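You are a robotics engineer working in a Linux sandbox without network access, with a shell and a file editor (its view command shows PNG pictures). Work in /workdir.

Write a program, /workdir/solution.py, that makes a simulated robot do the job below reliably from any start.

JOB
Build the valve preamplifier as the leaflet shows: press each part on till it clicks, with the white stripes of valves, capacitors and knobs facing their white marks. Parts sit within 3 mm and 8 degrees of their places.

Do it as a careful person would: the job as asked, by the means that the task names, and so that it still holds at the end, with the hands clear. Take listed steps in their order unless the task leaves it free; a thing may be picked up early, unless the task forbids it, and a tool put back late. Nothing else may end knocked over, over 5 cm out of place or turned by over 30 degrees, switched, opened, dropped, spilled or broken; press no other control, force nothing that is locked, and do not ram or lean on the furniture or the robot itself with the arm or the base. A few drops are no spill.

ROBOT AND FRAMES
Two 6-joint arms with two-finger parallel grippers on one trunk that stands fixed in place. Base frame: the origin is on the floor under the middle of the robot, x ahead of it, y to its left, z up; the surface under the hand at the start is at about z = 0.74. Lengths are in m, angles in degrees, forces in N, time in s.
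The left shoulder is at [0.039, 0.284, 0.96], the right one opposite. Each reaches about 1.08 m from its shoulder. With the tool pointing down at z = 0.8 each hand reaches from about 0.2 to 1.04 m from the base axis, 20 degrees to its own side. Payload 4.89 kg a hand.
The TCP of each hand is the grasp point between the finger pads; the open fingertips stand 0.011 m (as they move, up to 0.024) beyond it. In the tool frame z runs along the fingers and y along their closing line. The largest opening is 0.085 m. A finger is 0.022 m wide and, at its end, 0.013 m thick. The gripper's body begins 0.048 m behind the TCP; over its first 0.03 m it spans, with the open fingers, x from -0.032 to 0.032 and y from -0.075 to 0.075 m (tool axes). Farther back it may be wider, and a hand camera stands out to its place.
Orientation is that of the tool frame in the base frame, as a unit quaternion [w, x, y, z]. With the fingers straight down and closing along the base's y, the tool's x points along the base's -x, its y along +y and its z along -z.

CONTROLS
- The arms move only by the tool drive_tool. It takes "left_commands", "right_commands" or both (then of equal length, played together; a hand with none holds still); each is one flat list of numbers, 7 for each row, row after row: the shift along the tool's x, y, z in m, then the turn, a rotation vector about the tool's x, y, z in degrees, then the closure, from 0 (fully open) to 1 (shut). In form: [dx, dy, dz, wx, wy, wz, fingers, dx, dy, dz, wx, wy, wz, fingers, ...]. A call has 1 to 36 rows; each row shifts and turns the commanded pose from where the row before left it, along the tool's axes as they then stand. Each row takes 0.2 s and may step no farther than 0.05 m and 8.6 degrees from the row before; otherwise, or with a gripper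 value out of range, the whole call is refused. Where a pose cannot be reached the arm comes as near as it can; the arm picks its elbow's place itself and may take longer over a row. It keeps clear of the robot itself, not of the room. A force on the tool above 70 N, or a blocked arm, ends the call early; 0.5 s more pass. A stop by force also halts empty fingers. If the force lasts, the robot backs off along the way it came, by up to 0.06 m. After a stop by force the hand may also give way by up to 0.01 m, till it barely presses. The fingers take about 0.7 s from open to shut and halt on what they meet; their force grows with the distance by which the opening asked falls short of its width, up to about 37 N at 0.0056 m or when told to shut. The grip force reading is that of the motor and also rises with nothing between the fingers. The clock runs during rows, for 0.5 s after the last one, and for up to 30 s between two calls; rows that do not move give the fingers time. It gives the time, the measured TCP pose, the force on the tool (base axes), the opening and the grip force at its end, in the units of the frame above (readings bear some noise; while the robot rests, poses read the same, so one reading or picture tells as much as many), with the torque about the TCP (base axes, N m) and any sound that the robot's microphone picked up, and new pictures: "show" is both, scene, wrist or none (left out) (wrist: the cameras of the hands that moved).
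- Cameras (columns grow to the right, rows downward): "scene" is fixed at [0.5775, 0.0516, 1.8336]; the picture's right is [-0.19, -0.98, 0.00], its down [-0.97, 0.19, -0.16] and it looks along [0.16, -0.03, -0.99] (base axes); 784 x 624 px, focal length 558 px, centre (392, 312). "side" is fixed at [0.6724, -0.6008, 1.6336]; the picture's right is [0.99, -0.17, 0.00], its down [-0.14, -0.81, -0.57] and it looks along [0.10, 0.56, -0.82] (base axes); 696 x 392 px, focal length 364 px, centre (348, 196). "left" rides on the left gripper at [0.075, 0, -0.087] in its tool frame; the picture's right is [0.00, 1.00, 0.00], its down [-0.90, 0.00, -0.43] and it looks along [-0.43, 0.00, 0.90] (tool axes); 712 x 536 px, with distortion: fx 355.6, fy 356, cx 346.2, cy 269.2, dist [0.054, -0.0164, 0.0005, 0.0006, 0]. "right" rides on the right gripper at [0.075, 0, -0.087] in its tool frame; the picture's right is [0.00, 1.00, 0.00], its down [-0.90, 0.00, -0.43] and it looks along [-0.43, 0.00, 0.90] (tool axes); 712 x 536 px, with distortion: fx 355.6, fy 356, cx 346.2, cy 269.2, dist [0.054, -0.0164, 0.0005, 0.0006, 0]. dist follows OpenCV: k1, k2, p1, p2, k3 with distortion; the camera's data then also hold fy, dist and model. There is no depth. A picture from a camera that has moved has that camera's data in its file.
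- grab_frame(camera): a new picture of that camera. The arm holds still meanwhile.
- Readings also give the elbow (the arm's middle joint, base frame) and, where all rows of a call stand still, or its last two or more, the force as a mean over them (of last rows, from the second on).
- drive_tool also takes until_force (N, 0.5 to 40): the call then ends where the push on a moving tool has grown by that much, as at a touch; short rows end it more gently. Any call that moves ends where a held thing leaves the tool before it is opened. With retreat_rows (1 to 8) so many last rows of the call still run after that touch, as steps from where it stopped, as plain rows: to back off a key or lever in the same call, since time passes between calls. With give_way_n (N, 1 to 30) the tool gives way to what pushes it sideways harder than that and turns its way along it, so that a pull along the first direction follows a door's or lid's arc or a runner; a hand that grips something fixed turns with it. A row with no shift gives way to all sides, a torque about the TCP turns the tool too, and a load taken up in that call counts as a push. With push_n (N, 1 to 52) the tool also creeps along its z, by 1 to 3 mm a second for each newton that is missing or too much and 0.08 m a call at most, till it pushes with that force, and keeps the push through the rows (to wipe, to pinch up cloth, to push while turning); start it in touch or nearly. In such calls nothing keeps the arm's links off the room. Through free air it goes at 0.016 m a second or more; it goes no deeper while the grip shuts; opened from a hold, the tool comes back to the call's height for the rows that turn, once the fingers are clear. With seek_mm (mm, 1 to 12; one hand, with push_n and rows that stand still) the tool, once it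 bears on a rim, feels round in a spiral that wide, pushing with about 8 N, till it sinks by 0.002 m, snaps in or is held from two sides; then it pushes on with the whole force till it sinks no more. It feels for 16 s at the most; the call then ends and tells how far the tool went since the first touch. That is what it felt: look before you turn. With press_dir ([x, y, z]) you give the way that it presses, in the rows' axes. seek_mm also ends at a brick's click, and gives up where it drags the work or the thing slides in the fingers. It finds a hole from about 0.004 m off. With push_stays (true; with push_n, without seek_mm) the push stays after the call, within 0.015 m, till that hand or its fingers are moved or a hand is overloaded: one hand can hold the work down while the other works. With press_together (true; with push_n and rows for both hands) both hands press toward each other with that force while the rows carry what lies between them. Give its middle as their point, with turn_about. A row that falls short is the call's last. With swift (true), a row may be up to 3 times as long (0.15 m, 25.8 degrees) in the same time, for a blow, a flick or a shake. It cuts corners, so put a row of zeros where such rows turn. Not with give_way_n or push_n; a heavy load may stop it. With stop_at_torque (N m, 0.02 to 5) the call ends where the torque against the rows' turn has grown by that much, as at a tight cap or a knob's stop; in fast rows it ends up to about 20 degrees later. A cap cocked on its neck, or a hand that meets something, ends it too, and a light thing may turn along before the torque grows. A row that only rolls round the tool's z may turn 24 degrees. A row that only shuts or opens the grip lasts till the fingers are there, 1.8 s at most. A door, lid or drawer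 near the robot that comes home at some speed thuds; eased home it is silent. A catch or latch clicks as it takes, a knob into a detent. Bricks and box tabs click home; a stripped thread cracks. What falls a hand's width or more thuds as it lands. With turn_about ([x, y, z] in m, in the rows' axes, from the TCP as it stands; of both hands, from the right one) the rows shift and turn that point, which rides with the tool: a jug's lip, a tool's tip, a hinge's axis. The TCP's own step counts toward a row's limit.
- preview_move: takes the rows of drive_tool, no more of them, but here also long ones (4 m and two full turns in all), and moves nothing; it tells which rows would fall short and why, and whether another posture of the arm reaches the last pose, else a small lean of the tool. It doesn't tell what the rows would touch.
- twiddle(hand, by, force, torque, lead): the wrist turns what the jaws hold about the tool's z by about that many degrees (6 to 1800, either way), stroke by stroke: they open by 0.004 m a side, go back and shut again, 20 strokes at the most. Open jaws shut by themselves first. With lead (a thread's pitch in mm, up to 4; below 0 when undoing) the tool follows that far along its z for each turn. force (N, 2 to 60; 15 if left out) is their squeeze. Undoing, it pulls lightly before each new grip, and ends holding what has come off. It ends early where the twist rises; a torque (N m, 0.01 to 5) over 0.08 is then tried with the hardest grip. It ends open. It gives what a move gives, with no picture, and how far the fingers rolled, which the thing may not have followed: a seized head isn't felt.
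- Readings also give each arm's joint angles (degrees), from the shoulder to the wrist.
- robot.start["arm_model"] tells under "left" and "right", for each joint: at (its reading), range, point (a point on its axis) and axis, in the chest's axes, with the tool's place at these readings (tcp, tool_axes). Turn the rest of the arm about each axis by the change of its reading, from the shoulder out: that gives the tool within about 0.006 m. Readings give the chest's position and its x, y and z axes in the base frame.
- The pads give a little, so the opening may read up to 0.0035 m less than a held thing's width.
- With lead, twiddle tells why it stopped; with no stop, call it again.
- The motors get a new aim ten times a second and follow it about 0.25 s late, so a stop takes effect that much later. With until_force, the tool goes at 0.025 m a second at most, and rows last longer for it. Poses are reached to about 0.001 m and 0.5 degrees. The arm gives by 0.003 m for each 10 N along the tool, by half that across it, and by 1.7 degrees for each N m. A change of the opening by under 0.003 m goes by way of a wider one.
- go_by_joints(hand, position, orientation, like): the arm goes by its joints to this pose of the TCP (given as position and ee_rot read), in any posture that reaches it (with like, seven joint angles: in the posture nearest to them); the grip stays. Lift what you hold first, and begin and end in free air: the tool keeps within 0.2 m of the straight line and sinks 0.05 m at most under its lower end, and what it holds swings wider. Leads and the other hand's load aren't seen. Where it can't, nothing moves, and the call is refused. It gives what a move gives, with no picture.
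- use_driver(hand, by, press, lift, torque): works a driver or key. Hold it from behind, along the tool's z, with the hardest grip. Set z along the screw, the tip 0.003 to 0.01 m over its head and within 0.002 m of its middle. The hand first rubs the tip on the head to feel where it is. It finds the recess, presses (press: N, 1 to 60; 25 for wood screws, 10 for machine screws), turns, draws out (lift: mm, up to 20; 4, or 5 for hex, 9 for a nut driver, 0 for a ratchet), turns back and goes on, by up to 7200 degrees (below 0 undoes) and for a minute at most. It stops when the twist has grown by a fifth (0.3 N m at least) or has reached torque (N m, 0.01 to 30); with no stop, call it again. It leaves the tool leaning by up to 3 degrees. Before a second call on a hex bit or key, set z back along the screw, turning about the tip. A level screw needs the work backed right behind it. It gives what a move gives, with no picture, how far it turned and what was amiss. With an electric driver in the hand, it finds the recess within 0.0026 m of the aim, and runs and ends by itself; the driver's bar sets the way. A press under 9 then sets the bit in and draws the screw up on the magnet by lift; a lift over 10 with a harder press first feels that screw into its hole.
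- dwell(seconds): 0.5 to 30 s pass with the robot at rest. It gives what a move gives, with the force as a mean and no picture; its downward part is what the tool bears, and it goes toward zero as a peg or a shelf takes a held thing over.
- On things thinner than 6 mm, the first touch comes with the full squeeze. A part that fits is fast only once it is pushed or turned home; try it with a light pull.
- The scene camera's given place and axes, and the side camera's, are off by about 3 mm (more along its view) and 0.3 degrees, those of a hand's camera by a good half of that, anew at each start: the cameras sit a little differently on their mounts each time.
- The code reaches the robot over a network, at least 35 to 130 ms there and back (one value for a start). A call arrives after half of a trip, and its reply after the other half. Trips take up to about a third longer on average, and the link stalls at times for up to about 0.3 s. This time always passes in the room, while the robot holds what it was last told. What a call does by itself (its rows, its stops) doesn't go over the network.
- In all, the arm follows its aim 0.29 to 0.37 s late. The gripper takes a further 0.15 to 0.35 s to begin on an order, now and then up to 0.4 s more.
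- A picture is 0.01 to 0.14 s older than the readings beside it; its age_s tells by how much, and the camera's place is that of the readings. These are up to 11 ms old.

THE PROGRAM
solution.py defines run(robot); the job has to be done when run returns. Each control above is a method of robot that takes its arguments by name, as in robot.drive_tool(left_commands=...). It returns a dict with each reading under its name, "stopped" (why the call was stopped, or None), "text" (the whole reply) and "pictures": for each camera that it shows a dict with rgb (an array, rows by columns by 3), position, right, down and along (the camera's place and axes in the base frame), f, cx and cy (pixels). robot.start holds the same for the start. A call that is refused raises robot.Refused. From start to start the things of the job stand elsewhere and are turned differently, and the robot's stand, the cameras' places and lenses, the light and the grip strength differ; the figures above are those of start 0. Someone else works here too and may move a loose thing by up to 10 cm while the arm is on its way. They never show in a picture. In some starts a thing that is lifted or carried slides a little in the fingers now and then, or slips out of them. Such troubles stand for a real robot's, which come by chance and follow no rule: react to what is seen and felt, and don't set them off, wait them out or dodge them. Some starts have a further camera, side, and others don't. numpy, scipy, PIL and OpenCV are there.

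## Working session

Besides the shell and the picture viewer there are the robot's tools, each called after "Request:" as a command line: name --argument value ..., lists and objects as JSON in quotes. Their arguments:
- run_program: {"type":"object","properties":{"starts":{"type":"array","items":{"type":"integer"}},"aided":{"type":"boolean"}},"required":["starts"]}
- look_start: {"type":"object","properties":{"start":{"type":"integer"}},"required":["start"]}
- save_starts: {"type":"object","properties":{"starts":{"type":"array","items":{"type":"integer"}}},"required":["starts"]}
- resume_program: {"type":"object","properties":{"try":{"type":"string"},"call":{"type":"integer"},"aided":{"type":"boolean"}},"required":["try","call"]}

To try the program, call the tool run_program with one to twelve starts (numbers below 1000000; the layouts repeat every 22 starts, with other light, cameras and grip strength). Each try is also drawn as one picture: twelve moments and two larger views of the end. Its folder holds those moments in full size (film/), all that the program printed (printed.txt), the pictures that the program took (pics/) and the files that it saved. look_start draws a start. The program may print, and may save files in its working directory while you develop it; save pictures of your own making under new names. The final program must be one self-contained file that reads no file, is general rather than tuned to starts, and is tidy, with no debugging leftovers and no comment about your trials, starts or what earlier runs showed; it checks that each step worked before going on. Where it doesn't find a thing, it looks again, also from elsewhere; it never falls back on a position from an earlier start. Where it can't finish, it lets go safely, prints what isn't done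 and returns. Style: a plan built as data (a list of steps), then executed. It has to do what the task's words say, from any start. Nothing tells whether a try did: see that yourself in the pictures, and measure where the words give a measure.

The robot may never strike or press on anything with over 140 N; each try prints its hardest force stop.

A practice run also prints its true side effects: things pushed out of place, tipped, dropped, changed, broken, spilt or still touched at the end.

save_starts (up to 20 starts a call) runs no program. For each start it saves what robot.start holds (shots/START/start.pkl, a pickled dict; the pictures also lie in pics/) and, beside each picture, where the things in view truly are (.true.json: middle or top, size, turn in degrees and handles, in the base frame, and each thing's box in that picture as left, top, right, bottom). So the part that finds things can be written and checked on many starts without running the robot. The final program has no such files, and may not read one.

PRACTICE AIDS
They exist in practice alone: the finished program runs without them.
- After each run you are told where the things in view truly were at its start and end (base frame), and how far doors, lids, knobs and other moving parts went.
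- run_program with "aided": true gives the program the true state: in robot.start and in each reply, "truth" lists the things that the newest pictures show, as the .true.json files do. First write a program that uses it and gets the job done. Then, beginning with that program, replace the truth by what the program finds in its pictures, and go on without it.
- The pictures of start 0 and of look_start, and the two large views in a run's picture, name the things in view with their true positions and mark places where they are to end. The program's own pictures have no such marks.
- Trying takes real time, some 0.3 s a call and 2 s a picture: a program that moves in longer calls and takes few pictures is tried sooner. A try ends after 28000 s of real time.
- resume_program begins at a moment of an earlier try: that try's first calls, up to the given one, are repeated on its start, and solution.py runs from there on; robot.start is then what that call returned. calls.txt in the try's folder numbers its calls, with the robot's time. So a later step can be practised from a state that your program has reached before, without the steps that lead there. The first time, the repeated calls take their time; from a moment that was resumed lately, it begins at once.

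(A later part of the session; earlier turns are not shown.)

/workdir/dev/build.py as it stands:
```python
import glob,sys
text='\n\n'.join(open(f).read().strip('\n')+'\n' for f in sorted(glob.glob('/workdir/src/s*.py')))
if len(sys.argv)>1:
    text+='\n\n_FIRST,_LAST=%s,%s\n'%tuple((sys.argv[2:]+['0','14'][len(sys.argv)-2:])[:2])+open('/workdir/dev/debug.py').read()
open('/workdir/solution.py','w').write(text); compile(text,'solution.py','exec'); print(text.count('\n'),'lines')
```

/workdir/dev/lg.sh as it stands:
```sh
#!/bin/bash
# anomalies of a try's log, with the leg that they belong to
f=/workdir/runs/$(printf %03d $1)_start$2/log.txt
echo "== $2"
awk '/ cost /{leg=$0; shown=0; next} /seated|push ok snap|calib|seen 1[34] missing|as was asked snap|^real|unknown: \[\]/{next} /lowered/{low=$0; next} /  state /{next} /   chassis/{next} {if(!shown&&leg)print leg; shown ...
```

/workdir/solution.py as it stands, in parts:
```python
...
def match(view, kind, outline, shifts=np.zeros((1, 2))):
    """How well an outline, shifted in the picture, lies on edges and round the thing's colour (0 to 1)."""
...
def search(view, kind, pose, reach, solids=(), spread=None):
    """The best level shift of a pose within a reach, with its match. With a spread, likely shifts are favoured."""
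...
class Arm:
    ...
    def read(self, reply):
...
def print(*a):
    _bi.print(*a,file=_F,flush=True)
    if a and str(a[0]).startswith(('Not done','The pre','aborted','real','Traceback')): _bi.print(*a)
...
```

Request:
run_program --starts '[223,155,235,236,237,238,239,240,241,242,243,244]' --aided true

```text
start 223: the program ran to its end; ended at 829 s after 322 calls; force stops 0; side effects: none; picture: runs/031_start223/film.png
truly, at the start (base frame, m): preamp chassis middle [0.799, 0.032, 0.774], turned -91.0 degrees; valve middle [0.669, 0.134, 0.78], turned 137.0 degrees; valve shield middle [0.719, -0.307, 0.774], turned -43.0 degrees; valve middle [0.781, 0.246, 0.785], turned -116.0 degrees; valve shield middle [0.948, -0.21, 0.774], turned 82.0 degrees; valve middle [0.636, 0.217, 0.78], turned 134.0 degrees; valve shield middle [1.041, -0.288, 0.774], turned 60.0 degrees; transformer middle [0.939, 0.089, 0.774], turned -147.0 degrees; transformer middle [0.924, 0.243, 0.779], turned -97.0 degrees; capacitor middle [0.632, 0.003, 0.753], turned -63.0 degrees; capacitor middle [0.669, 0.451, 0.754], turned -14.0 degrees; large knob middle [0.896, -0.343, 0.75], turned 100.0 degrees; small knob middle [0.642, -0.236, 0.75], turned -147.0 degrees; small knob middle [0.892, -0.218, 0.75], turned -14.0 degrees; large knob middle [0.72, -0.165, 0.75], turned -51.0 degrees; valve board middle [0.817, 0.281, 0.748], turned -91.0 degrees
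truly, at the end (base frame, m): preamp chassis middle [0.799, 0.032, 0.774], turned -91.0 degrees; valve middle [0.852, 0.089, 0.838], turned -93.0 degrees; valve shield middle [0.851, 0.03, 0.828], turned 15.0 degrees; valve middle [0.85, 0.03, 0.838], turned -92.0 degrees; valve shield middle [0.852, 0.088, 0.828], turned 140.0 degrees; valve middle [0.849, -0.028, 0.838], turned -90.0 degrees; valve shield middle [0.849, -0.028, 0.828], turned 118.0 degrees; transformer middle [0.853, 0.148, 0.832], turned 89.0 degrees; transformer middle [0.848, -0.088, 0.832], turned -91.0 degrees; capacitor middle [0.793, -0.056, 0.824], turned -91.0 degrees; capacitor middle [0.797, 0.12, 0.824], turned -91.0 degrees; large knob middle [0.74, -0.079, 0.807], turned -91.0 degrees; small knob middle [0.744, 0.073, 0.807], turned -91.0 degrees; small knob middle [0.742, -0.007, 0.807], turned -90.0 degrees; large knob middle [0.745, 0.145, 0.807], turned -91.0 degrees
The preamplifier is built.
real 1675 in robot calls 1167 pictures 62

start 155: the program ran to its end; ended at 1216 s after 420 calls; force stops 0; side effects: none; picture: runs/031_start155/film.png
truly, at the start (base frame, m): preamp chassis middle [0.8, 0.07, 0.774], turned -90.0 degrees; valve middle [0.759, 0.469, 0.78], turned 38.0 degrees; valve shield middle [0.802, -0.261, 0.774], turned 87.0 degrees; valve middle [0.763, 0.284, 0.785], turned -117.0 degrees; valve shield middle [0.923, -0.327, 0.774], turned -145.0 degrees; valve middle [0.656, 0.006, 0.78], turned 119.0 degrees; valve shield middle [0.953, 0.069, 0.774], turned 165.0 degrees; transformer middle [0.845, 0.354, 0.779], turned -84.0 degrees; transformer middle [0.662, 0.206, 0.774], turned -96.0 degrees; capacitor middle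 [0.907, 0.509, 0.754], turned 148.0 degrees; capacitor middle [0.674, 0.14, 0.754], turned 133.0 degrees; large knob middle [0.672, -0.145, 0.75], turned 96.0 degrees; small knob middle [0.669, -0.22, 0.75], turned 166.0 degrees; small knob middle [0.9, -0.191, 0.75], turned -71.0 degrees; large knob middle [0.938, -0.032, 0.75], turned 88.0 degrees; valve board middle [0.799, 0.319, 0.748], turned -92.0 degrees
truly, at the end (base frame, m): preamp chassis middle [0.8, 0.07, 0.774], turned -90.0 degrees; valve middle [0.852, 0.128, 0.838], turned -91.0 degrees; valve shield middle [0.852, 0.07, 0.828], turned 149.0 degrees; valve middle [0.852, 0.07, 0.838], turned -89.0 degrees; valve shield middle [0.852, 0.012, 0.828], turned -74.0 degrees; valve middle [0.852, 0.012, 0.838], turned -90.0 degrees; valve shield middle [0.852, 0.128, 0.828], turned 76.0 degrees; transformer middle [0.852, 0.187, 0.832], turned -90.0 degrees; transformer middle [0.851, -0.048, 0.832], turned -90.0 degrees; capacitor middle [0.796, 0.158, 0.823], turned -90.0 degrees; capacitor middle [0.796, -0.018, 0.823], turned -90.0 degrees; large knob middle [0.744, 0.182, 0.807], turned -90.0 degrees; small knob middle [0.744, 0.03, 0.807], turned -90.0 degrees; small knob middle [0.744, 0.11, 0.807], turned -90.0 degrees; large knob middle [0.744, -0.042, 0.807], turned -90.0 degrees
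The preamplifier is built.
real 2197 in robot calls 1481 pictures 87

start 235: the program ran to its end; ended at 953 s after 335 calls; force stops 0; side effects: none; picture: runs/031_start235/film.png
truly, at the start (base frame, m): preamp chassis middle [0.8, 0.07, 0.774], turned -90.0 degrees; valve middle [0.674, 0.044, 0.78], turned 80.0 degrees; valve shield middle [0.666, -0.018, 0.774], turned 163.0 degrees; valve middle [0.653, 0.206, 0.78], turned -139.0 degrees; valve shield middle [0.937, -0.306, 0.774], turned -178.0 degrees; valve middle [0.937, 0.131, 0.78], turned 20.0 degrees; valve shield middle [0.963, 0.033, 0.774], turned 145.0 degrees; transformer middle [1.003, 0.187, 0.774], turned -102.0 degrees; transformer middle [0.918, 0.284, 0.779], turned -96.0 degrees; capacitor middle [0.923, 0.439, 0.754], turned -111.0 degrees; capacitor middle [0.732, 0.441, 0.754], turned 127.0 degrees; large knob middle [0.903, -0.153, 0.75], turned 90.0 degrees; small knob middle [0.835, -0.366, 0.75], turned 56.0 degrees; small knob middle [0.786, -0.194, 0.75], turned -103.0 degrees; large knob middle [0.716, -0.355, 0.75], turned 61.0 degrees; valve board middle [0.81, 0.32, 0.748], turned -90.0 degrees
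truly, at the end (base frame, m): preamp chassis middle [0.8, 0.07, 0.774], turned -90.0 degrees; valve middle [0.851, 0.012, 0.838], turned -91.0 degrees; valve shield middle [0.852, 0.07, 0.828], turned 147.0 degrees; valve middle [0.852, 0.069, 0.838], turned -90.0 degrees; valve shield middle [0.852, 0.012, 0.828], turned -118.0 degrees; valve middle [0.852, 0.128, 0.838], turned -90.0 degrees; valve shield middle [0.852, 0.128, 0.828], turned 145.0 degrees; transformer middle [0.851, 0.188, 0.832], turned -90.0 degrees; transformer middle [0.852, -0.048, 0.832], turned -90.0 degrees; capacitor middle [0.796, -0.018, 0.824], turned -90.0 degrees; capacitor middle [0.796, 0.158, 0.823], turned -90.0 degrees; large knob middle [0.744, -0.042, 0.807], turned -90.0 degrees; small knob middle [0.744, 0.03, 0.807], turned -91.0 degrees; small knob middle [0.744, 0.11, 0.807], turned -90.0 degrees; large knob middle [0.744, 0.182, 0.807], turned -90.0 degrees
The preamplifier is built.
real 1828 in robot calls 1290 pictures 76

start 236: the program ran to its end; ended at 860 s after 320 calls; force stops 0; side effects: none; picture: runs/031_start236/film.png
truly, at the start (base frame, m): preamp chassis middle [0.838, -0.092, 0.774], turned -89.0 degrees; valve middle [0.753, 0.279, 0.78], turned 67.0 degrees; valve shield middle [0.769, -0.344, 0.774], turned -113.0 degrees; valve middle [0.664, -0.028, 0.78], turned -99.0 degrees; valve shield middle [0.814, -0.491, 0.774], turned -180.0 degrees; valve middle [0.684, -0.091, 0.78], turned 3.0 degrees; valve shield middle [0.922, -0.44, 0.774], turned 34.0 degrees; transformer middle [0.821, 0.337, 0.774], turned 51.0 degrees; transformer middle [0.997, 0.161, 0.774], turned -47.0 degrees; capacitor middle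 [0.67, 0.058, 0.754], turned 63.0 degrees; capacitor middle [0.97, -0.074, 0.754], turned 21.0 degrees; large knob middle [0.706, -0.414, 0.75], turned -68.0 degrees; small knob middle [0.979, -0.002, 0.75], turned -132.0 degrees; small knob middle [0.675, -0.305, 0.75], turned -73.0 degrees; large knob middle [0.697, -0.168, 0.75], turned 45.0 degrees; valve board middle [0.81, 0.17, 0.748], turned -90.0 degrees
truly, at the end (base frame, m): preamp chassis middle [0.838, -0.092, 0.774], turned -89.0 degrees; valve middle [0.891, -0.149, 0.838], turned -88.0 degrees; valve shield middle [0.889, -0.033, 0.828], turned -52.0 degrees; valve middle [0.89, -0.092, 0.838], turned -89.0 degrees; valve shield middle [0.89, -0.091, 0.828], turned -104.0 degrees; valve middle [0.889, -0.033, 0.838], turned -88.0 degrees; valve shield middle [0.891, -0.149, 0.828], turned 111.0 degrees; transformer middle [0.888, 0.027, 0.832], turned -89.0 degrees; transformer middle [0.893, -0.209, 0.832], turned 91.0 degrees; capacitor middle [0.833, -0.004, 0.824], turned -89.0 degrees; capacitor middle [0.835, -0.18, 0.824], turned -89.0 degrees; large knob middle [0.78, 0.019, 0.807], turned -89.0 degrees; small knob middle [0.783, -0.133, 0.807], turned -89.0 degrees; small knob middle [0.782, -0.053, 0.807], turned -90.0 degrees; large knob middle [0.785, -0.205, 0.807], turned -89.0 degrees
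The preamplifier is built.
real 1619 in robot calls 1091 pictures 60

start 237: the program ran to its end; ended at 922 s after 360 calls; force stops 0; side effects: none; picture: runs/031_start237/film.png
truly, at the start (base frame, m): preamp chassis middle [0.864, -0.037, 0.774], turned 176.0 degrees; valve middle [0.769, 0.1, 0.78], turned 179.0 degrees; valve shield middle [0.934, -0.244, 0.774], turned -62.0 degrees; valve middle [0.961, 0.109, 0.78], turned -125.0 degrees; valve shield middle [1.11, -0.318, 0.774], turned -33.0 degrees; valve middle [1.04, 0.299, 0.78], turned 26.0 degrees; valve shield middle [0.919, -0.373, 0.774], turned 135.0 degrees; transformer middle [0.823, 0.381, 0.774], turned 158.0 degrees; transformer middle [0.844, 0.107, 0.774], turned -77.0 degrees; capacitor middle [0.734, 0.385, 0.754], turned -122.0 degrees; capacitor middle [0.962, 0.315, 0.758], turned 40.0 degrees; large knob middle [0.773, -0.367, 0.75], turned -49.0 degrees; small knob middle [0.854, -0.244, 0.75], turned -48.0 degrees; small knob middle [0.863, -0.192, 0.75], turned -19.0 degrees; large knob middle [0.74, -0.192, 0.75], turned 156.0 degrees
truly, at the end (base frame, m): preamp chassis middle [0.864, -0.036, 0.774], turned 176.0 degrees; valve middle [0.86, -0.088, 0.838], turned 174.0 degrees; valve shield middle [0.86, -0.088, 0.828], turned -52.0 degrees; valve middle [0.918, -0.093, 0.838], turned 175.0 degrees; valve shield middle [0.802, -0.084, 0.828], turned -23.0 degrees; valve middle [0.802, -0.084, 0.838], turned 175.0 degrees; valve shield middle [0.918, -0.093, 0.828], turned 144.0 degrees; transformer middle [0.978, -0.097, 0.832], turned -4.0 degrees; transformer middle [0.742, -0.079, 0.832], turned -4.0 degrees; capacitor middle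 [0.952, -0.039, 0.824], turned 176.0 degrees; capacitor middle [0.776, -0.026, 0.824], turned 176.0 degrees; large knob middle [0.756, 0.028, 0.807], turned 178.0 degrees; small knob middle [0.908, 0.016, 0.807], turned 175.0 degrees; small knob middle [0.828, 0.022, 0.807], turned 175.0 degrees; large knob middle [0.98, 0.011, 0.807], turned 175.0 degrees
The preamplifier is built.
real 1704 in robot calls 1211 pictures 66

start 238: the program ran to its end; ended at 1001 s after 383 calls; force stops 0; side effects: none; picture: runs/031_start238/film.png
truly, at the start (base frame, m): preamp chassis middle [0.866, -0.148, 0.774], turned -94.0 degrees; valve middle [0.675, -0.104, 0.78], turned 160.0 degrees; valve shield middle [0.728, -0.355, 0.774], turned -29.0 degrees; valve middle [0.692, 0.019, 0.78], turned 62.0 degrees; valve shield middle [0.941, -0.412, 0.774], turned 1.0 degrees; valve middle [1.04, -0.077, 0.78], turned 104.0 degrees; valve shield middle [0.825, -0.434, 0.774], turned -66.0 degrees; transformer middle [0.929, 0.147, 0.779], turned -90.0 degrees; transformer middle [1.019, -0.159, 0.774], turned 99.0 degrees; capacitor middle [0.964, 0.318, 0.754], turned 131.0 degrees; capacitor middle [0.785, 0.29, 0.754], turned 101.0 degrees; large knob middle [0.719, -0.267, 0.75], turned -151.0 degrees; small knob middle [0.828, -0.522, 0.75], turned -55.0 degrees; small knob middle [1.01, -0.251, 0.75], turned 86.0 degrees; large knob middle [0.702, -0.188, 0.75], turned -14.0 degrees
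truly, at the end (base frame, m): preamp chassis middle [0.866, -0.148, 0.774], turned -94.0 degrees; valve middle [0.922, -0.094, 0.838], turned -95.0 degrees; valve shield middle [0.922, -0.094, 0.828], turned 27.0 degrees; valve middle [0.913, -0.21, 0.838], turned -96.0 degrees; valve shield middle [0.913, -0.21, 0.828], turned 72.0 degrees; valve middle [0.917, -0.152, 0.838], turned -94.0 degrees; valve shield middle [0.917, -0.152, 0.828], turned 5.0 degrees; transformer middle [0.927, -0.034, 0.832], turned -94.0 degrees; transformer middle [0.907, -0.27, 0.832], turned 86.0 degrees; capacitor middle [0.855, -0.235, 0.824], turned -94.0 degrees; capacitor middle [0.868, -0.06, 0.824], turned -94.0 degrees; large knob middle [0.801, -0.255, 0.807], turned -94.0 degrees; small knob middle [0.813, -0.104, 0.807], turned -95.0 degrees; small knob middle [0.807, -0.184, 0.807], turned -94.0 degrees; large knob middle [0.818, -0.032, 0.807], turned -95.0 degrees
The preamplifier is built.
real 1853 in robot calls 1329 pictures 75

start 239: the program ran to its end; ended at 887 s after 329 calls; force stops 0; side effects: none; picture: runs/031_start239/film.png
truly, at the start (base frame, m): preamp chassis middle [0.8, -0.13, 0.774], turned -90.0 degrees; valve middle [0.919, 0.278, 0.78], turned 109.0 degrees; valve shield middle [0.729, -0.378, 0.774], turned 175.0 degrees; valve middle [0.652, 0.152, 0.78], turned -169.0 degrees; valve shield middle [0.896, -0.453, 0.774], turned -131.0 degrees; valve middle [0.677, 0.28, 0.78], turned 129.0 degrees; valve shield middle [0.777, -0.493, 0.774], turned -106.0 degrees; transformer middle [0.872, 0.172, 0.779], turned -79.0 degrees; transformer middle [0.942, -0.238, 0.774], turned 148.0 degrees; capacitor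 middle [0.92, -0.006, 0.753], turned 160.0 degrees; capacitor middle [0.759, 0.247, 0.754], turned -83.0 degrees; large knob middle [0.655, -0.171, 0.75], turned 78.0 degrees; small knob middle [0.988, -0.338, 0.75], turned -95.0 degrees; small knob middle [0.685, -0.46, 0.75], turned -44.0 degrees; large knob middle [0.811, -0.379, 0.75], turned 62.0 degrees; valve board middle [0.829, 0.133, 0.748], turned -87.0 degrees
truly, at the end (base frame, m): preamp chassis middle [0.8, -0.13, 0.774], turned -90.0 degrees; valve middle [0.852, -0.188, 0.838], turned -89.0 degrees; valve shield middle [0.852, -0.188, 0.828], turned -125.0 degrees; valve middle [0.852, -0.072, 0.838], turned -90.0 degrees; valve shield middle [0.852, -0.072, 0.828], turned -71.0 degrees; valve middle [0.852, -0.13, 0.838], turned -90.0 degrees; valve shield middle [0.852, -0.13, 0.828], turned -46.0 degrees; transformer middle [0.852, -0.012, 0.832], turned -90.0 degrees; transformer middle [0.852, -0.249, 0.832], turned 90.0 degrees; capacitor middle [0.795, -0.218, 0.825], turned -90.0 degrees; capacitor middle [0.796, -0.042, 0.824], turned -90.0 degrees; large knob middle [0.744, -0.018, 0.807], turned -91.0 degrees; small knob middle [0.744, -0.17, 0.807], turned -90.0 degrees; small knob middle [0.744, -0.09, 0.807], turned -89.0 degrees; large knob middle [0.744, -0.242, 0.807], turned -90.0 degrees
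The preamplifier is built.
real 1759 in robot calls 1174 pictures 68

start 240: the program ran to its end; ended at 1113 s after 410 calls; force stops 0; side effects: none; picture: runs/031_start240/film.png
truly, at the start (base frame, m): preamp chassis middle [0.843, 0.063, 0.774], turned -90.0 degrees; valve middle [0.63, 0.249, 0.78], turned -160.0 degrees; valve shield middle [0.8, -0.188, 0.774], turned 101.0 degrees; valve middle [0.892, 0.474, 0.78], turned -24.0 degrees; valve shield middle [1.005, -0.279, 0.774], turned -25.0 degrees; valve middle [0.718, 0.486, 0.78], turned 49.0 degrees; valve shield middle [0.721, -0.149, 0.774], turned -28.0 degrees; transformer middle [0.886, 0.355, 0.779], turned -84.0 degrees; transformer middle [0.997, 0.045, 0.774], turned 53.0 degrees; capacitor middle [0.679, 0.416, 0.754], turned 104.0 degrees; capacitor middle [0.967, 0.17, 0.754], turned -169.0 degrees; large knob middle [1.027, -0.172, 0.75], turned -117.0 degrees; small knob middle [0.672, 0.047, 0.75], turned 27.0 degrees; small knob middle [0.757, -0.256, 0.75], turned 179.0 degrees; large knob middle [0.651, -0.126, 0.75], turned -172.0 degrees; valve board middle [0.84, 0.32, 0.748], turned -92.0 degrees
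truly, at the end (base frame, m): preamp chassis middle [0.842, 0.063, 0.774], turned -90.0 degrees; valve middle [0.894, 0.005, 0.838], turned -90.0 degrees; valve shield middle [0.894, 0.121, 0.828], turned 71.0 degrees; valve middle [0.894, 0.063, 0.838], turned -91.0 degrees; valve shield middle [0.894, 0.005, 0.828], turned 35.0 degrees; valve middle [0.894, 0.12, 0.838], turned -91.0 degrees; valve shield middle [0.894, 0.063, 0.828], turned -61.0 degrees; transformer middle [0.894, 0.181, 0.832], turned 90.0 degrees; transformer middle [0.894, -0.055, 0.832], turned 90.0 degrees; capacitor middle [0.838, -0.025, 0.824], turned -90.0 degrees; capacitor middle [0.838, 0.151, 0.824], turned -90.0 degrees; large knob middle [0.786, -0.049, 0.807], turned -90.0 degrees; small knob middle [0.786, 0.103, 0.807], turned -89.0 degrees; small knob middle [0.786, 0.023, 0.807], turned -90.0 degrees; large knob middle [0.787, 0.175, 0.807], turned -90.0 degrees
The preamplifier is built.
real 2081 in robot calls 1442 pictures 76

start 241: the program ran to its end; ended at 779 s after 296 calls; force stops 0; side effects: none; picture: runs/031_start241/film.png
truly, at the start (base frame, m): preamp chassis middle [0.835, -0.039, 0.774], turned 34.0 degrees; valve middle [0.634, 0.267, 0.78], turned 111.0 degrees; valve shield middle [0.917, -0.265, 0.774], turned -78.0 degrees; valve middle [0.914, 0.338, 0.78], turned 20.0 degrees; valve shield middle [0.721, -0.257, 0.774], turned -154.0 degrees; valve middle [0.631, 0.203, 0.78], turned 110.0 degrees; valve shield middle [0.861, -0.406, 0.774], turned 14.0 degrees; transformer middle [0.987, 0.184, 0.774], turned -83.0 degrees; transformer middle [0.918, 0.184, 0.779], turned -96.0 degrees; capacitor middle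 [0.644, 0.374, 0.754], turned -101.0 degrees; capacitor middle [0.714, 0.344, 0.754], turned 77.0 degrees; large knob middle [0.648, -0.243, 0.75], turned 12.0 degrees; small knob middle [0.822, -0.232, 0.75], turned 153.0 degrees; small knob middle [0.628, -0.131, 0.75], turned 109.0 degrees; large knob middle [0.747, -0.365, 0.75], turned -145.0 degrees; valve board middle [0.81, 0.22, 0.748], turned -90.0 degrees
truly, at the end (base frame, m): preamp chassis middle [0.835, -0.039, 0.774], turned 34.0 degrees; valve middle [0.854, 0.036, 0.838], turned 35.0 degrees; valve shield middle [0.806, 0.004, 0.828], turned -60.0 degrees; valve middle [0.806, 0.004, 0.838], turned 34.0 degrees; valve shield middle [0.758, -0.029, 0.828], turned -136.0 degrees; valve middle [0.757, -0.029, 0.838], turned 34.0 degrees; valve shield middle [0.854, 0.036, 0.828], turned 46.0 degrees; transformer middle [0.708, -0.062, 0.832], turned 34.0 degrees; transformer middle [0.904, 0.069, 0.832], turned 34.0 degrees; capacitor middle [0.91, 0.006, 0.824], turned 34.0 degrees; capacitor middle [0.764, -0.092, 0.824], turned 34.0 degrees; large knob middle [0.773, -0.148, 0.807], turned 35.0 degrees; small knob middle [0.899, -0.064, 0.807], turned 33.0 degrees; small knob middle [0.833, -0.108, 0.807], turned 34.0 degrees; large knob middle [0.959, -0.023, 0.807], turned 34.0 degrees
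The preamplifier is built.
real 1555 in robot calls 1057 pictures 58

start 242: the program ran to its end; ended at 978 s after 349 calls; force stops 0; side effects: none; picture: runs/031_start242/film.png
truly, at the start (base frame, m): preamp chassis middle [0.809, -0.052, 0.774], turned -90.0 degrees; valve middle [0.658, 0.089, 0.78], turned 4.0 degrees; valve shield middle [0.959, -0.129, 0.774], turned 29.0 degrees; valve middle [0.627, 0.238, 0.78], turned -76.0 degrees; valve shield middle [0.821, -0.421, 0.774], turned 77.0 degrees; valve middle [0.987, 0.022, 0.78], turned 98.0 degrees; valve shield middle [0.793, -0.284, 0.774], turned -43.0 degrees; transformer middle [0.822, 0.392, 0.774], turned -134.0 degrees; transformer middle [1.016, 0.273, 0.774], turned -116.0 degrees; capacitor middle [0.801, 0.341, 0.754], turned 106.0 degrees; capacitor middle [0.771, 0.254, 0.771], turned -61.0 degrees; large knob middle [0.957, -0.233, 0.75], turned 116.0 degrees; small knob middle [0.686, 0.012, 0.75], turned 82.0 degrees; small knob middle [0.7, -0.357, 0.75], turned 82.0 degrees; large knob middle [0.641, -0.173, 0.75], turned 81.0 degrees; valve board middle [0.805, 0.217, 0.748], turned -91.0 degrees
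truly, at the end (base frame, m): preamp chassis middle [0.808, -0.052, 0.774], turned -90.0 degrees; valve middle [0.861, 0.006, 0.838], turned -90.0 degrees; valve shield middle [0.86, -0.11, 0.828], turned 59.0 degrees; valve middle [0.861, -0.052, 0.838], turned -90.0 degrees; valve shield middle [0.861, 0.006, 0.828], turned 151.0 degrees; valve middle [0.86, -0.111, 0.839], turned -91.0 degrees; valve shield middle [0.86, -0.052, 0.828], turned 15.0 degrees; transformer middle [0.861, 0.066, 0.832], turned 90.0 degrees; transformer middle [0.86, -0.17, 0.832], turned -90.0 degrees; capacitor middle [0.804, -0.14, 0.824], turned -90.0 degrees; capacitor middle [0.805, 0.036, 0.824], turned -90.0 degrees; large knob middle [0.752, -0.163, 0.807], turned -91.0 degrees; small knob middle [0.752, -0.091, 0.807], turned -91.0 degrees; small knob middle [0.753, -0.011, 0.807], turned -90.0 degrees; large knob middle [0.753, 0.061, 0.807], turned -90.0 degrees
The preamplifier is built.
real 1866 in robot calls 1281 pictures 72

start 243: the program ran to its end; ended at 927 s after 325 calls; force stops 0; side effects: none; picture: runs/031_start243/film.png
truly, at the start (base frame, m): preamp chassis middle [0.8, 0.07, 0.774], turned -90.0 degrees; valve middle [0.759, 0.469, 0.78], turned 38.0 degrees; valve shield middle [0.802, -0.261, 0.774], turned 87.0 degrees; valve middle [0.763, 0.284, 0.785], turned -117.0 degrees; valve shield middle [0.923, -0.327, 0.774], turned -145.0 degrees; valve middle [0.656, 0.006, 0.78], turned 119.0 degrees; valve shield middle [0.953, 0.069, 0.774], turned 165.0 degrees; transformer middle [0.845, 0.354, 0.779], turned -84.0 degrees; transformer middle [0.662, 0.206, 0.774], turned -96.0 degrees; capacitor middle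 [0.907, 0.509, 0.754], turned 148.0 degrees; capacitor middle [0.674, 0.14, 0.754], turned 133.0 degrees; large knob middle [0.672, -0.145, 0.75], turned 96.0 degrees; small knob middle [0.669, -0.22, 0.75], turned 166.0 degrees; small knob middle [0.9, -0.191, 0.75], turned -71.0 degrees; large knob middle [0.938, -0.032, 0.75], turned 88.0 degrees; valve board middle [0.799, 0.319, 0.748], turned -92.0 degrees
truly, at the end (base frame, m): preamp chassis middle [0.8, 0.069, 0.774], turned -90.0 degrees; valve middle [0.851, 0.128, 0.838], turned -90.0 degrees; valve shield middle [0.852, 0.069, 0.828], turned 147.0 degrees; valve middle [0.852, 0.069, 0.838], turned -89.0 degrees; valve shield middle [0.852, 0.127, 0.828], turned -71.0 degrees; valve middle [0.852, 0.011, 0.838], turned -89.0 degrees; valve shield middle [0.852, 0.011, 0.828], turned 106.0 degrees; transformer middle [0.852, 0.187, 0.832], turned -90.0 degrees; transformer middle [0.852, -0.048, 0.832], turned -90.0 degrees; capacitor middle [0.796, 0.157, 0.823], turned -90.0 degrees; capacitor middle [0.796, -0.019, 0.824], turned -90.0 degrees; large knob middle [0.744, 0.181, 0.807], turned -89.0 degrees; small knob middle [0.744, 0.029, 0.807], turned -90.0 degrees; small knob middle [0.744, 0.109, 0.807], turned -90.0 degrees; large knob middle [0.744, -0.043, 0.807], turned -90.0 degrees
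The preamplifier is built.
real 1879 in robot calls 1252 pictures 64

start 244: the program ran to its end; ended at 1132 s after 356 calls; force stops 0; side effects: none; picture: runs/031_start244/film.png
truly, at the start (base frame, m): preamp chassis middle [0.831, 0.078, 0.774], turned 180.0 degrees; valve middle [0.809, 0.447, 0.78], turned 133.0 degrees; valve shield middle [0.832, -0.29, 0.774], turned -118.0 degrees; valve middle [0.849, 0.211, 0.78], turned 22.0 degrees; valve shield middle [0.85, -0.125, 0.774], turned 154.0 degrees; valve middle [0.633, 0.298, 0.78], turned 54.0 degrees; valve shield middle [0.894, -0.214, 0.774], turned -71.0 degrees; transformer middle [0.661, 0.216, 0.774], turned -14.0 degrees; transformer middle [1.088, 0.223, 0.774], turned -12.0 degrees; capacitor middle [0.621, 0.112, 0.754], turned -21.0 degrees; capacitor middle [0.804, 0.19, 0.753], turned -111.0 degrees; large knob middle [0.964, -0.094, 0.75], turned -35.0 degrees; small knob middle [0.642, 0.06, 0.75], turned 57.0 degrees; small knob middle [0.773, -0.055, 0.75], turned -41.0 degrees; large knob middle [0.671, -0.154, 0.75], turned 57.0 degrees; valve board middle [0.81, 0.32, 0.748], turned -90.0 degrees
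truly, at the end (base frame, m): preamp chassis middle [0.831, 0.078, 0.774], turned 180.0 degrees; valve middle [0.831, 0.026, 0.838], turned 179.0 degrees; valve shield middle [0.831, 0.026, 0.828], turned -103.0 degrees; valve middle [0.773, 0.026, 0.838], turned -180.0 degrees; valve shield middle [0.889, 0.026, 0.828], turned 169.0 degrees; valve middle [0.889, 0.026, 0.838], turned 179.0 degrees; valve shield middle [0.773, 0.027, 0.828], turned -42.0 degrees; transformer middle [0.949, 0.026, 0.832], turned 0.0 degrees; transformer middle [0.713, 0.027, 0.832], turned 0.0 degrees; capacitor middle [0.743, 0.083, 0.824], turned 180.0 degrees; capacitor middle [0.919, 0.082, 0.824], turned 180.0 degrees; large knob middle [0.719, 0.135, 0.807], turned 179.0 degrees; small knob middle [0.791, 0.134, 0.807], turned 180.0 degrees; small knob middle [0.871, 0.134, 0.807], turned -178.0 degrees; large knob middle [0.943, 0.134, 0.807], turned -179.0 degrees
The preamplifier is built.
real 2144 in robot calls 1329 pictures 81
```

```bash
cd /workdir; grep -c Setback runs/031_start*/log.txt | tr '\n' ' '; for s in 223 155 235 236 237 238 239 240 241 242 243 244; do W=150 dev/lg.sh 31 $s 30 | grep -v "prepared;\|is built\|knob LEVEL"; done 2>&1 | cut -c1-150
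```

```text
runs/031_start155/log.txt:5 runs/031_start223/log.txt:0 runs/031_start235/log.txt:1 runs/031_start236/log.txt:0 runs/031_start237/log.txt:0 runs/031_start238/log.txt:0 runs/031_start239/log.txt:0 runs/031_start240/log.txt:2 runs/031_start241/log.txt:0 runs/031_start242/log.txt:1 runs/031_start243/log.txt:0 runs/031_start244/log.txt:2 == 223
 22 81 board lost
 79 257 valve V1: valve[0.671, 0.135, 0.786] left tilt 0 h 50 w 30 seat cost 0.6
 81 268 board lost
== 155
112 366 shield V2: shield[0.801, -0.26, 0.774] right tilt 15 h 62 w 44 seat cost 0.2
109 358 lowered 10.7 err[0.0, -1.0, 0.0] yaw0 tilt1/0
Setback: did not close on the shield
124 399 seen -shield[0.801, -0.26, 0.774] +shield[0.728, -0.264, 0.774]
142 448 shield V1: shield[0.922, -0.328, 0.774] right tilt 30 h 73 w 44 seat cost 0.8
147 467 r the held thing left the tool F [1.3, 0.1, -0.2] w 0.0001
Setback: the shield has left the fingers
150 472 seen +shield[0.906, -0.389, 0.774]
167 524 shield V3: shield[0.927, -0.389, 0.762]L right tilt 30 h 61 w 44 seat cost 0.8
178 556 lowered 14.5 err[-1.0, -2.0, 1.0] yaw28 tilt0/177
179 560 r push ok F [-0.1, 1.0, 0.9] w 0.0439 [0.0004, -0.0009, -0.0147]
182 564 bore down 20.0 depth -0.3 went [0.5, 0.4, -6.4] [-3.1 0.5 3.4] False False
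184 566 draw out 0.0175 True [ 0.2 1. -0.2]
Setback: shield V3 did not click
198 603 shield V3: shield[0.927, -0.386, 0.762]L right tilt 45 h 60 w 44 seat cost 1.4
207 630 r the held thing left the tool F [-0.5, -0.7, -0.5] w 0.0002
Setback: the shield has left the fingers
210 636 seen +shield[0.925, -0.397, 0.774]
398 1156 r the held thing left the tool thud F [-0.6, -0.6, 0.0] w 0.0002
Setback: the right arm was stopped on its way
401 1162 seen +black knob[0.716, -0.395, 0.75]
== 235
 61 196 valve V2: valve[0.652, 0.207, 0.786] left tilt 0 h 50 w 30 seat cost 0.5
 74 246 lowered 10.2 err[-1.0, -0.0, -0.0] yaw10 tilt0/0
 75 254 l push ok F [-0.9, -0.6, 0.9] w 0.028 [0.0012, -0.0039, -0.0009]
 76 256 bore down 20.0 depth 9.2 went [0.0, -0.2, 0.0] [-0.8 -0.1 3.2] False True
231 689 right capacitor: capacitor[0.753, -0.276, 0.753]L right tilt 60 h 33 w 26 seat cost 5.0
229 686 lowered 0.1 err[-1.0, 1.0, -1.0] yaw-90 tilt90/90
Setback: the capacitor has left the fingers
238 709 r the held thing left the tool F [0.9, -0.8, -0.4] w 0.0
240 712 seen +capacitor[0.695, -0.286, 0.753]L
326 936 turned in hand 5.3
== 236
== 237
== 238
221 608 transformer OUTPUT: yellow transformer[0.817, -0.354, 0.78] right tilt 0 h 45 w 37 seat cost 0.3
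237 642 lowered 5.9 err[-0.0, 1.0, 0.0] yaw0 tilt0/0
238 651 r push ok F [0.3, 0.2, -0.7] w 0.0378 [-0.002, -0.0009, -0.004]
239 652 bore down 20.0 depth 1.1 went [0.3, 0.1, -0.5] [0.8 0.6 0.2] True True
== 239
== 240
135 426 shield V2: shield[0.721, -0.149, 0.774] left tilt 15 h 62 w 44 seat cost 0.2
143 456 l the held thing left the tool F [0.1, 0.1, 0.0] w 0.0
Setback: the shield has left the fingers
146 463 seen +shield[0.717, -0.149, 0.774]
218 648 transformer OUTPUT: yellow transformer[0.751, -0.356, 0.78] right tilt 30 h 44 w 37 seat cost 0.6
228 673 r the held thing left the tool thud F [0.2, -1.0, -0.5] w 0.0
Setback: the right arm was stopped on its way
230 678 seen +yellow transformer[0.916, -0.272, 0.78]
== 241
 60 200 valve V1: valve[0.63, 0.204, 0.786] right tilt 0 h 50 w 30 seat cost 0.4
 74 238 lowered 9.0 err[1.0, -0.0, 0.0] yaw-4 tilt0/0
 75 246 r push ok F [0.4, 1.6, -4.1] w 0.0282 [-0.0021, -0.0024, -0.0071]
 76 248 bore down 20.0 depth 1.9 went [0.7, 0.0, -1.7] [ 1.9 1.3 -0.9] True True
== 242
114 378 valve V3: valve[0.753, 0.476, 0.786] left tilt 45 h 48 w 30 seat cost 0.9
126 411 lowered 5.0 err[2.0, 1.0, 0.0] yaw-2 tilt0/0
127 428 l push snap F [5.0, -4.4, 6.3] w 0.0282 [-0.0014, -0.0037, -0.0039]
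298 849 knob GAIN: black knob[0.641, -0.172, 0.75] left tilt 0 h 32 w 34 seat cost 0.6
294 842 lowered 10.3 err[-1.0, 0.0, -1.0] yaw0 tilt0/1
Setback: did not close on the black knob
310 880 seen -black knob[0.642, -0.171, 0.75] +black knob[0.648, -0.235, 0.75]
== 243
== 244
142 546 transformer INPUT: green transformer[0.661, 0.215, 0.78] left tilt 30 h 59 w 37 seat cost 0.8
140 542 lowered -0.9 err[-1.0, -0.0, -0.0] yaw161 tilt0/1
Setback: did not close on the green transformer
152 575 seen -green transformer[0.66, 0.215, 0.78] +green transformer[0.621, 0.161, 0.78]
322 1046 lowered 10.7 err[-0.0, -0.0, -1.0] yaw-0 tilt1/2
Setback: the black knob has left the fingers
334 1075 r the held thing left the tool F [-1.0, -0.5, -0.7] w 0.0
336 1080 seen +black knob[0.974, -0.041, 0.75]
```

```bash
cd /workdir; python3 - <<'E'
import glob,re
for f in sorted(glob.glob('runs/031_start*/log.txt')):
    kind=None
    for l in open(f):
        m=re.match(r'\s*\d+\s+\d+ [\w ]+: ([a-z ]+)\[',l)
        if m: kind=m[1]
        m=re.search(r'lowered (\S+)',l)
        if m: last=m[1]
        m=re.search(r' [lr] push (.*?)F \[.*\] w \S+\s+\[(.*)\]',l)
        if m and kind=='shield': print(f[14:17],'touch at',last,m[1],'went',m[2].split(',')[2])
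E
python3 dev/build.py; cp solution.py /tmp/final_v20.py
python3 - <<'E'
import ast,re,collections
src=open('/workdir/solution.py').read(); t=ast.parse(src)
defs=[n.name for n in ast.walk(t) if isinstance(n,(ast.FunctionDef,ast.ClassDef))]
consts=[x.id for n in t.body if isinstance(n,ast.Assign) for tg in n.targets for x in ast.walk(tg) if isinstance(x,ast.Name)]
words=collections.Counter(re.findall(r'\w+',src))
print('unused:',[d for d in defs+consts if words[d]<2 and not d.startswith('__')])
print('imports:',[l for l in src.splitlines() if l.startswith(('import','from'))])
print('longest line',max(map(len,src.splitlines())))
for w in ('open(','truth','pickle','debug','TODO','imwrite','trial','sleep','aided'):
    print(w,[i+1 for i,l in enumerate(src.splitlines()) if re.search(r'(?<![\w.])'+re.escape(w),l)])
print([l.strip() for l in src.splitlines() if 'print(' in l])
E
```

```text
155 touch at 12.8 ok snap  went  -0.0141
155 touch at 14.5 ok   went  -0.0147
235 touch at 12.6 ok snap  went  -0.0136
235 touch at 13.3 ok snap  went  -0.0138
235 touch at 13.1 ok snap  went  -0.0137
236 touch at 12.1 ok snap  went  -0.0007
237 touch at 13.1 ok snap  went  -0.0143
237 touch at 12.2 ok snap  went  -0.0008
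237 touch at 13.2 ok snap  went  -0.014
238 touch at 11.4 ok snap  went  -0.0007
240 touch at 12.7 ok snap  went  -0.0008
240 touch at 12.9 ok snap  went  -0.0138
241 touch at 12.5 ok snap  went  -0.0008
241 touch at 11.7 ok snap  went  -0.0008
242 touch at 13.1 ok snap  went  -0.0138
242 touch at 12.2 ok snap  went  -0.0007
243 touch at 12.4 ok snap  went  -0.0008
243 touch at 12.8 ok snap  went  -0.0125
2416 lines
unused: ['run']
imports: ['import itertools', 'import re', 'from dataclasses import dataclass, field, replace', 'from functools import lru_cache', 'import cv2', 'import numpy as np', 'from scipy.optimize import least_squares', 'from scipy.spatial.transform import Rotation']
longest line 138
open( []
truth []
pickle []
debug []
TODO []
imwrite []
trial []
sleep []
aided []
["print('Not done: ' + ', '.join(left) if left else 'The preamplifier is built.')", "print(f'Setback: {trouble}')", "print('Setback: a part popped loose; pressing on again: ' + ', '.join(step.name for step in steps))", "print(f'{step.name} holds against a pull, but no click was heard')"]
```

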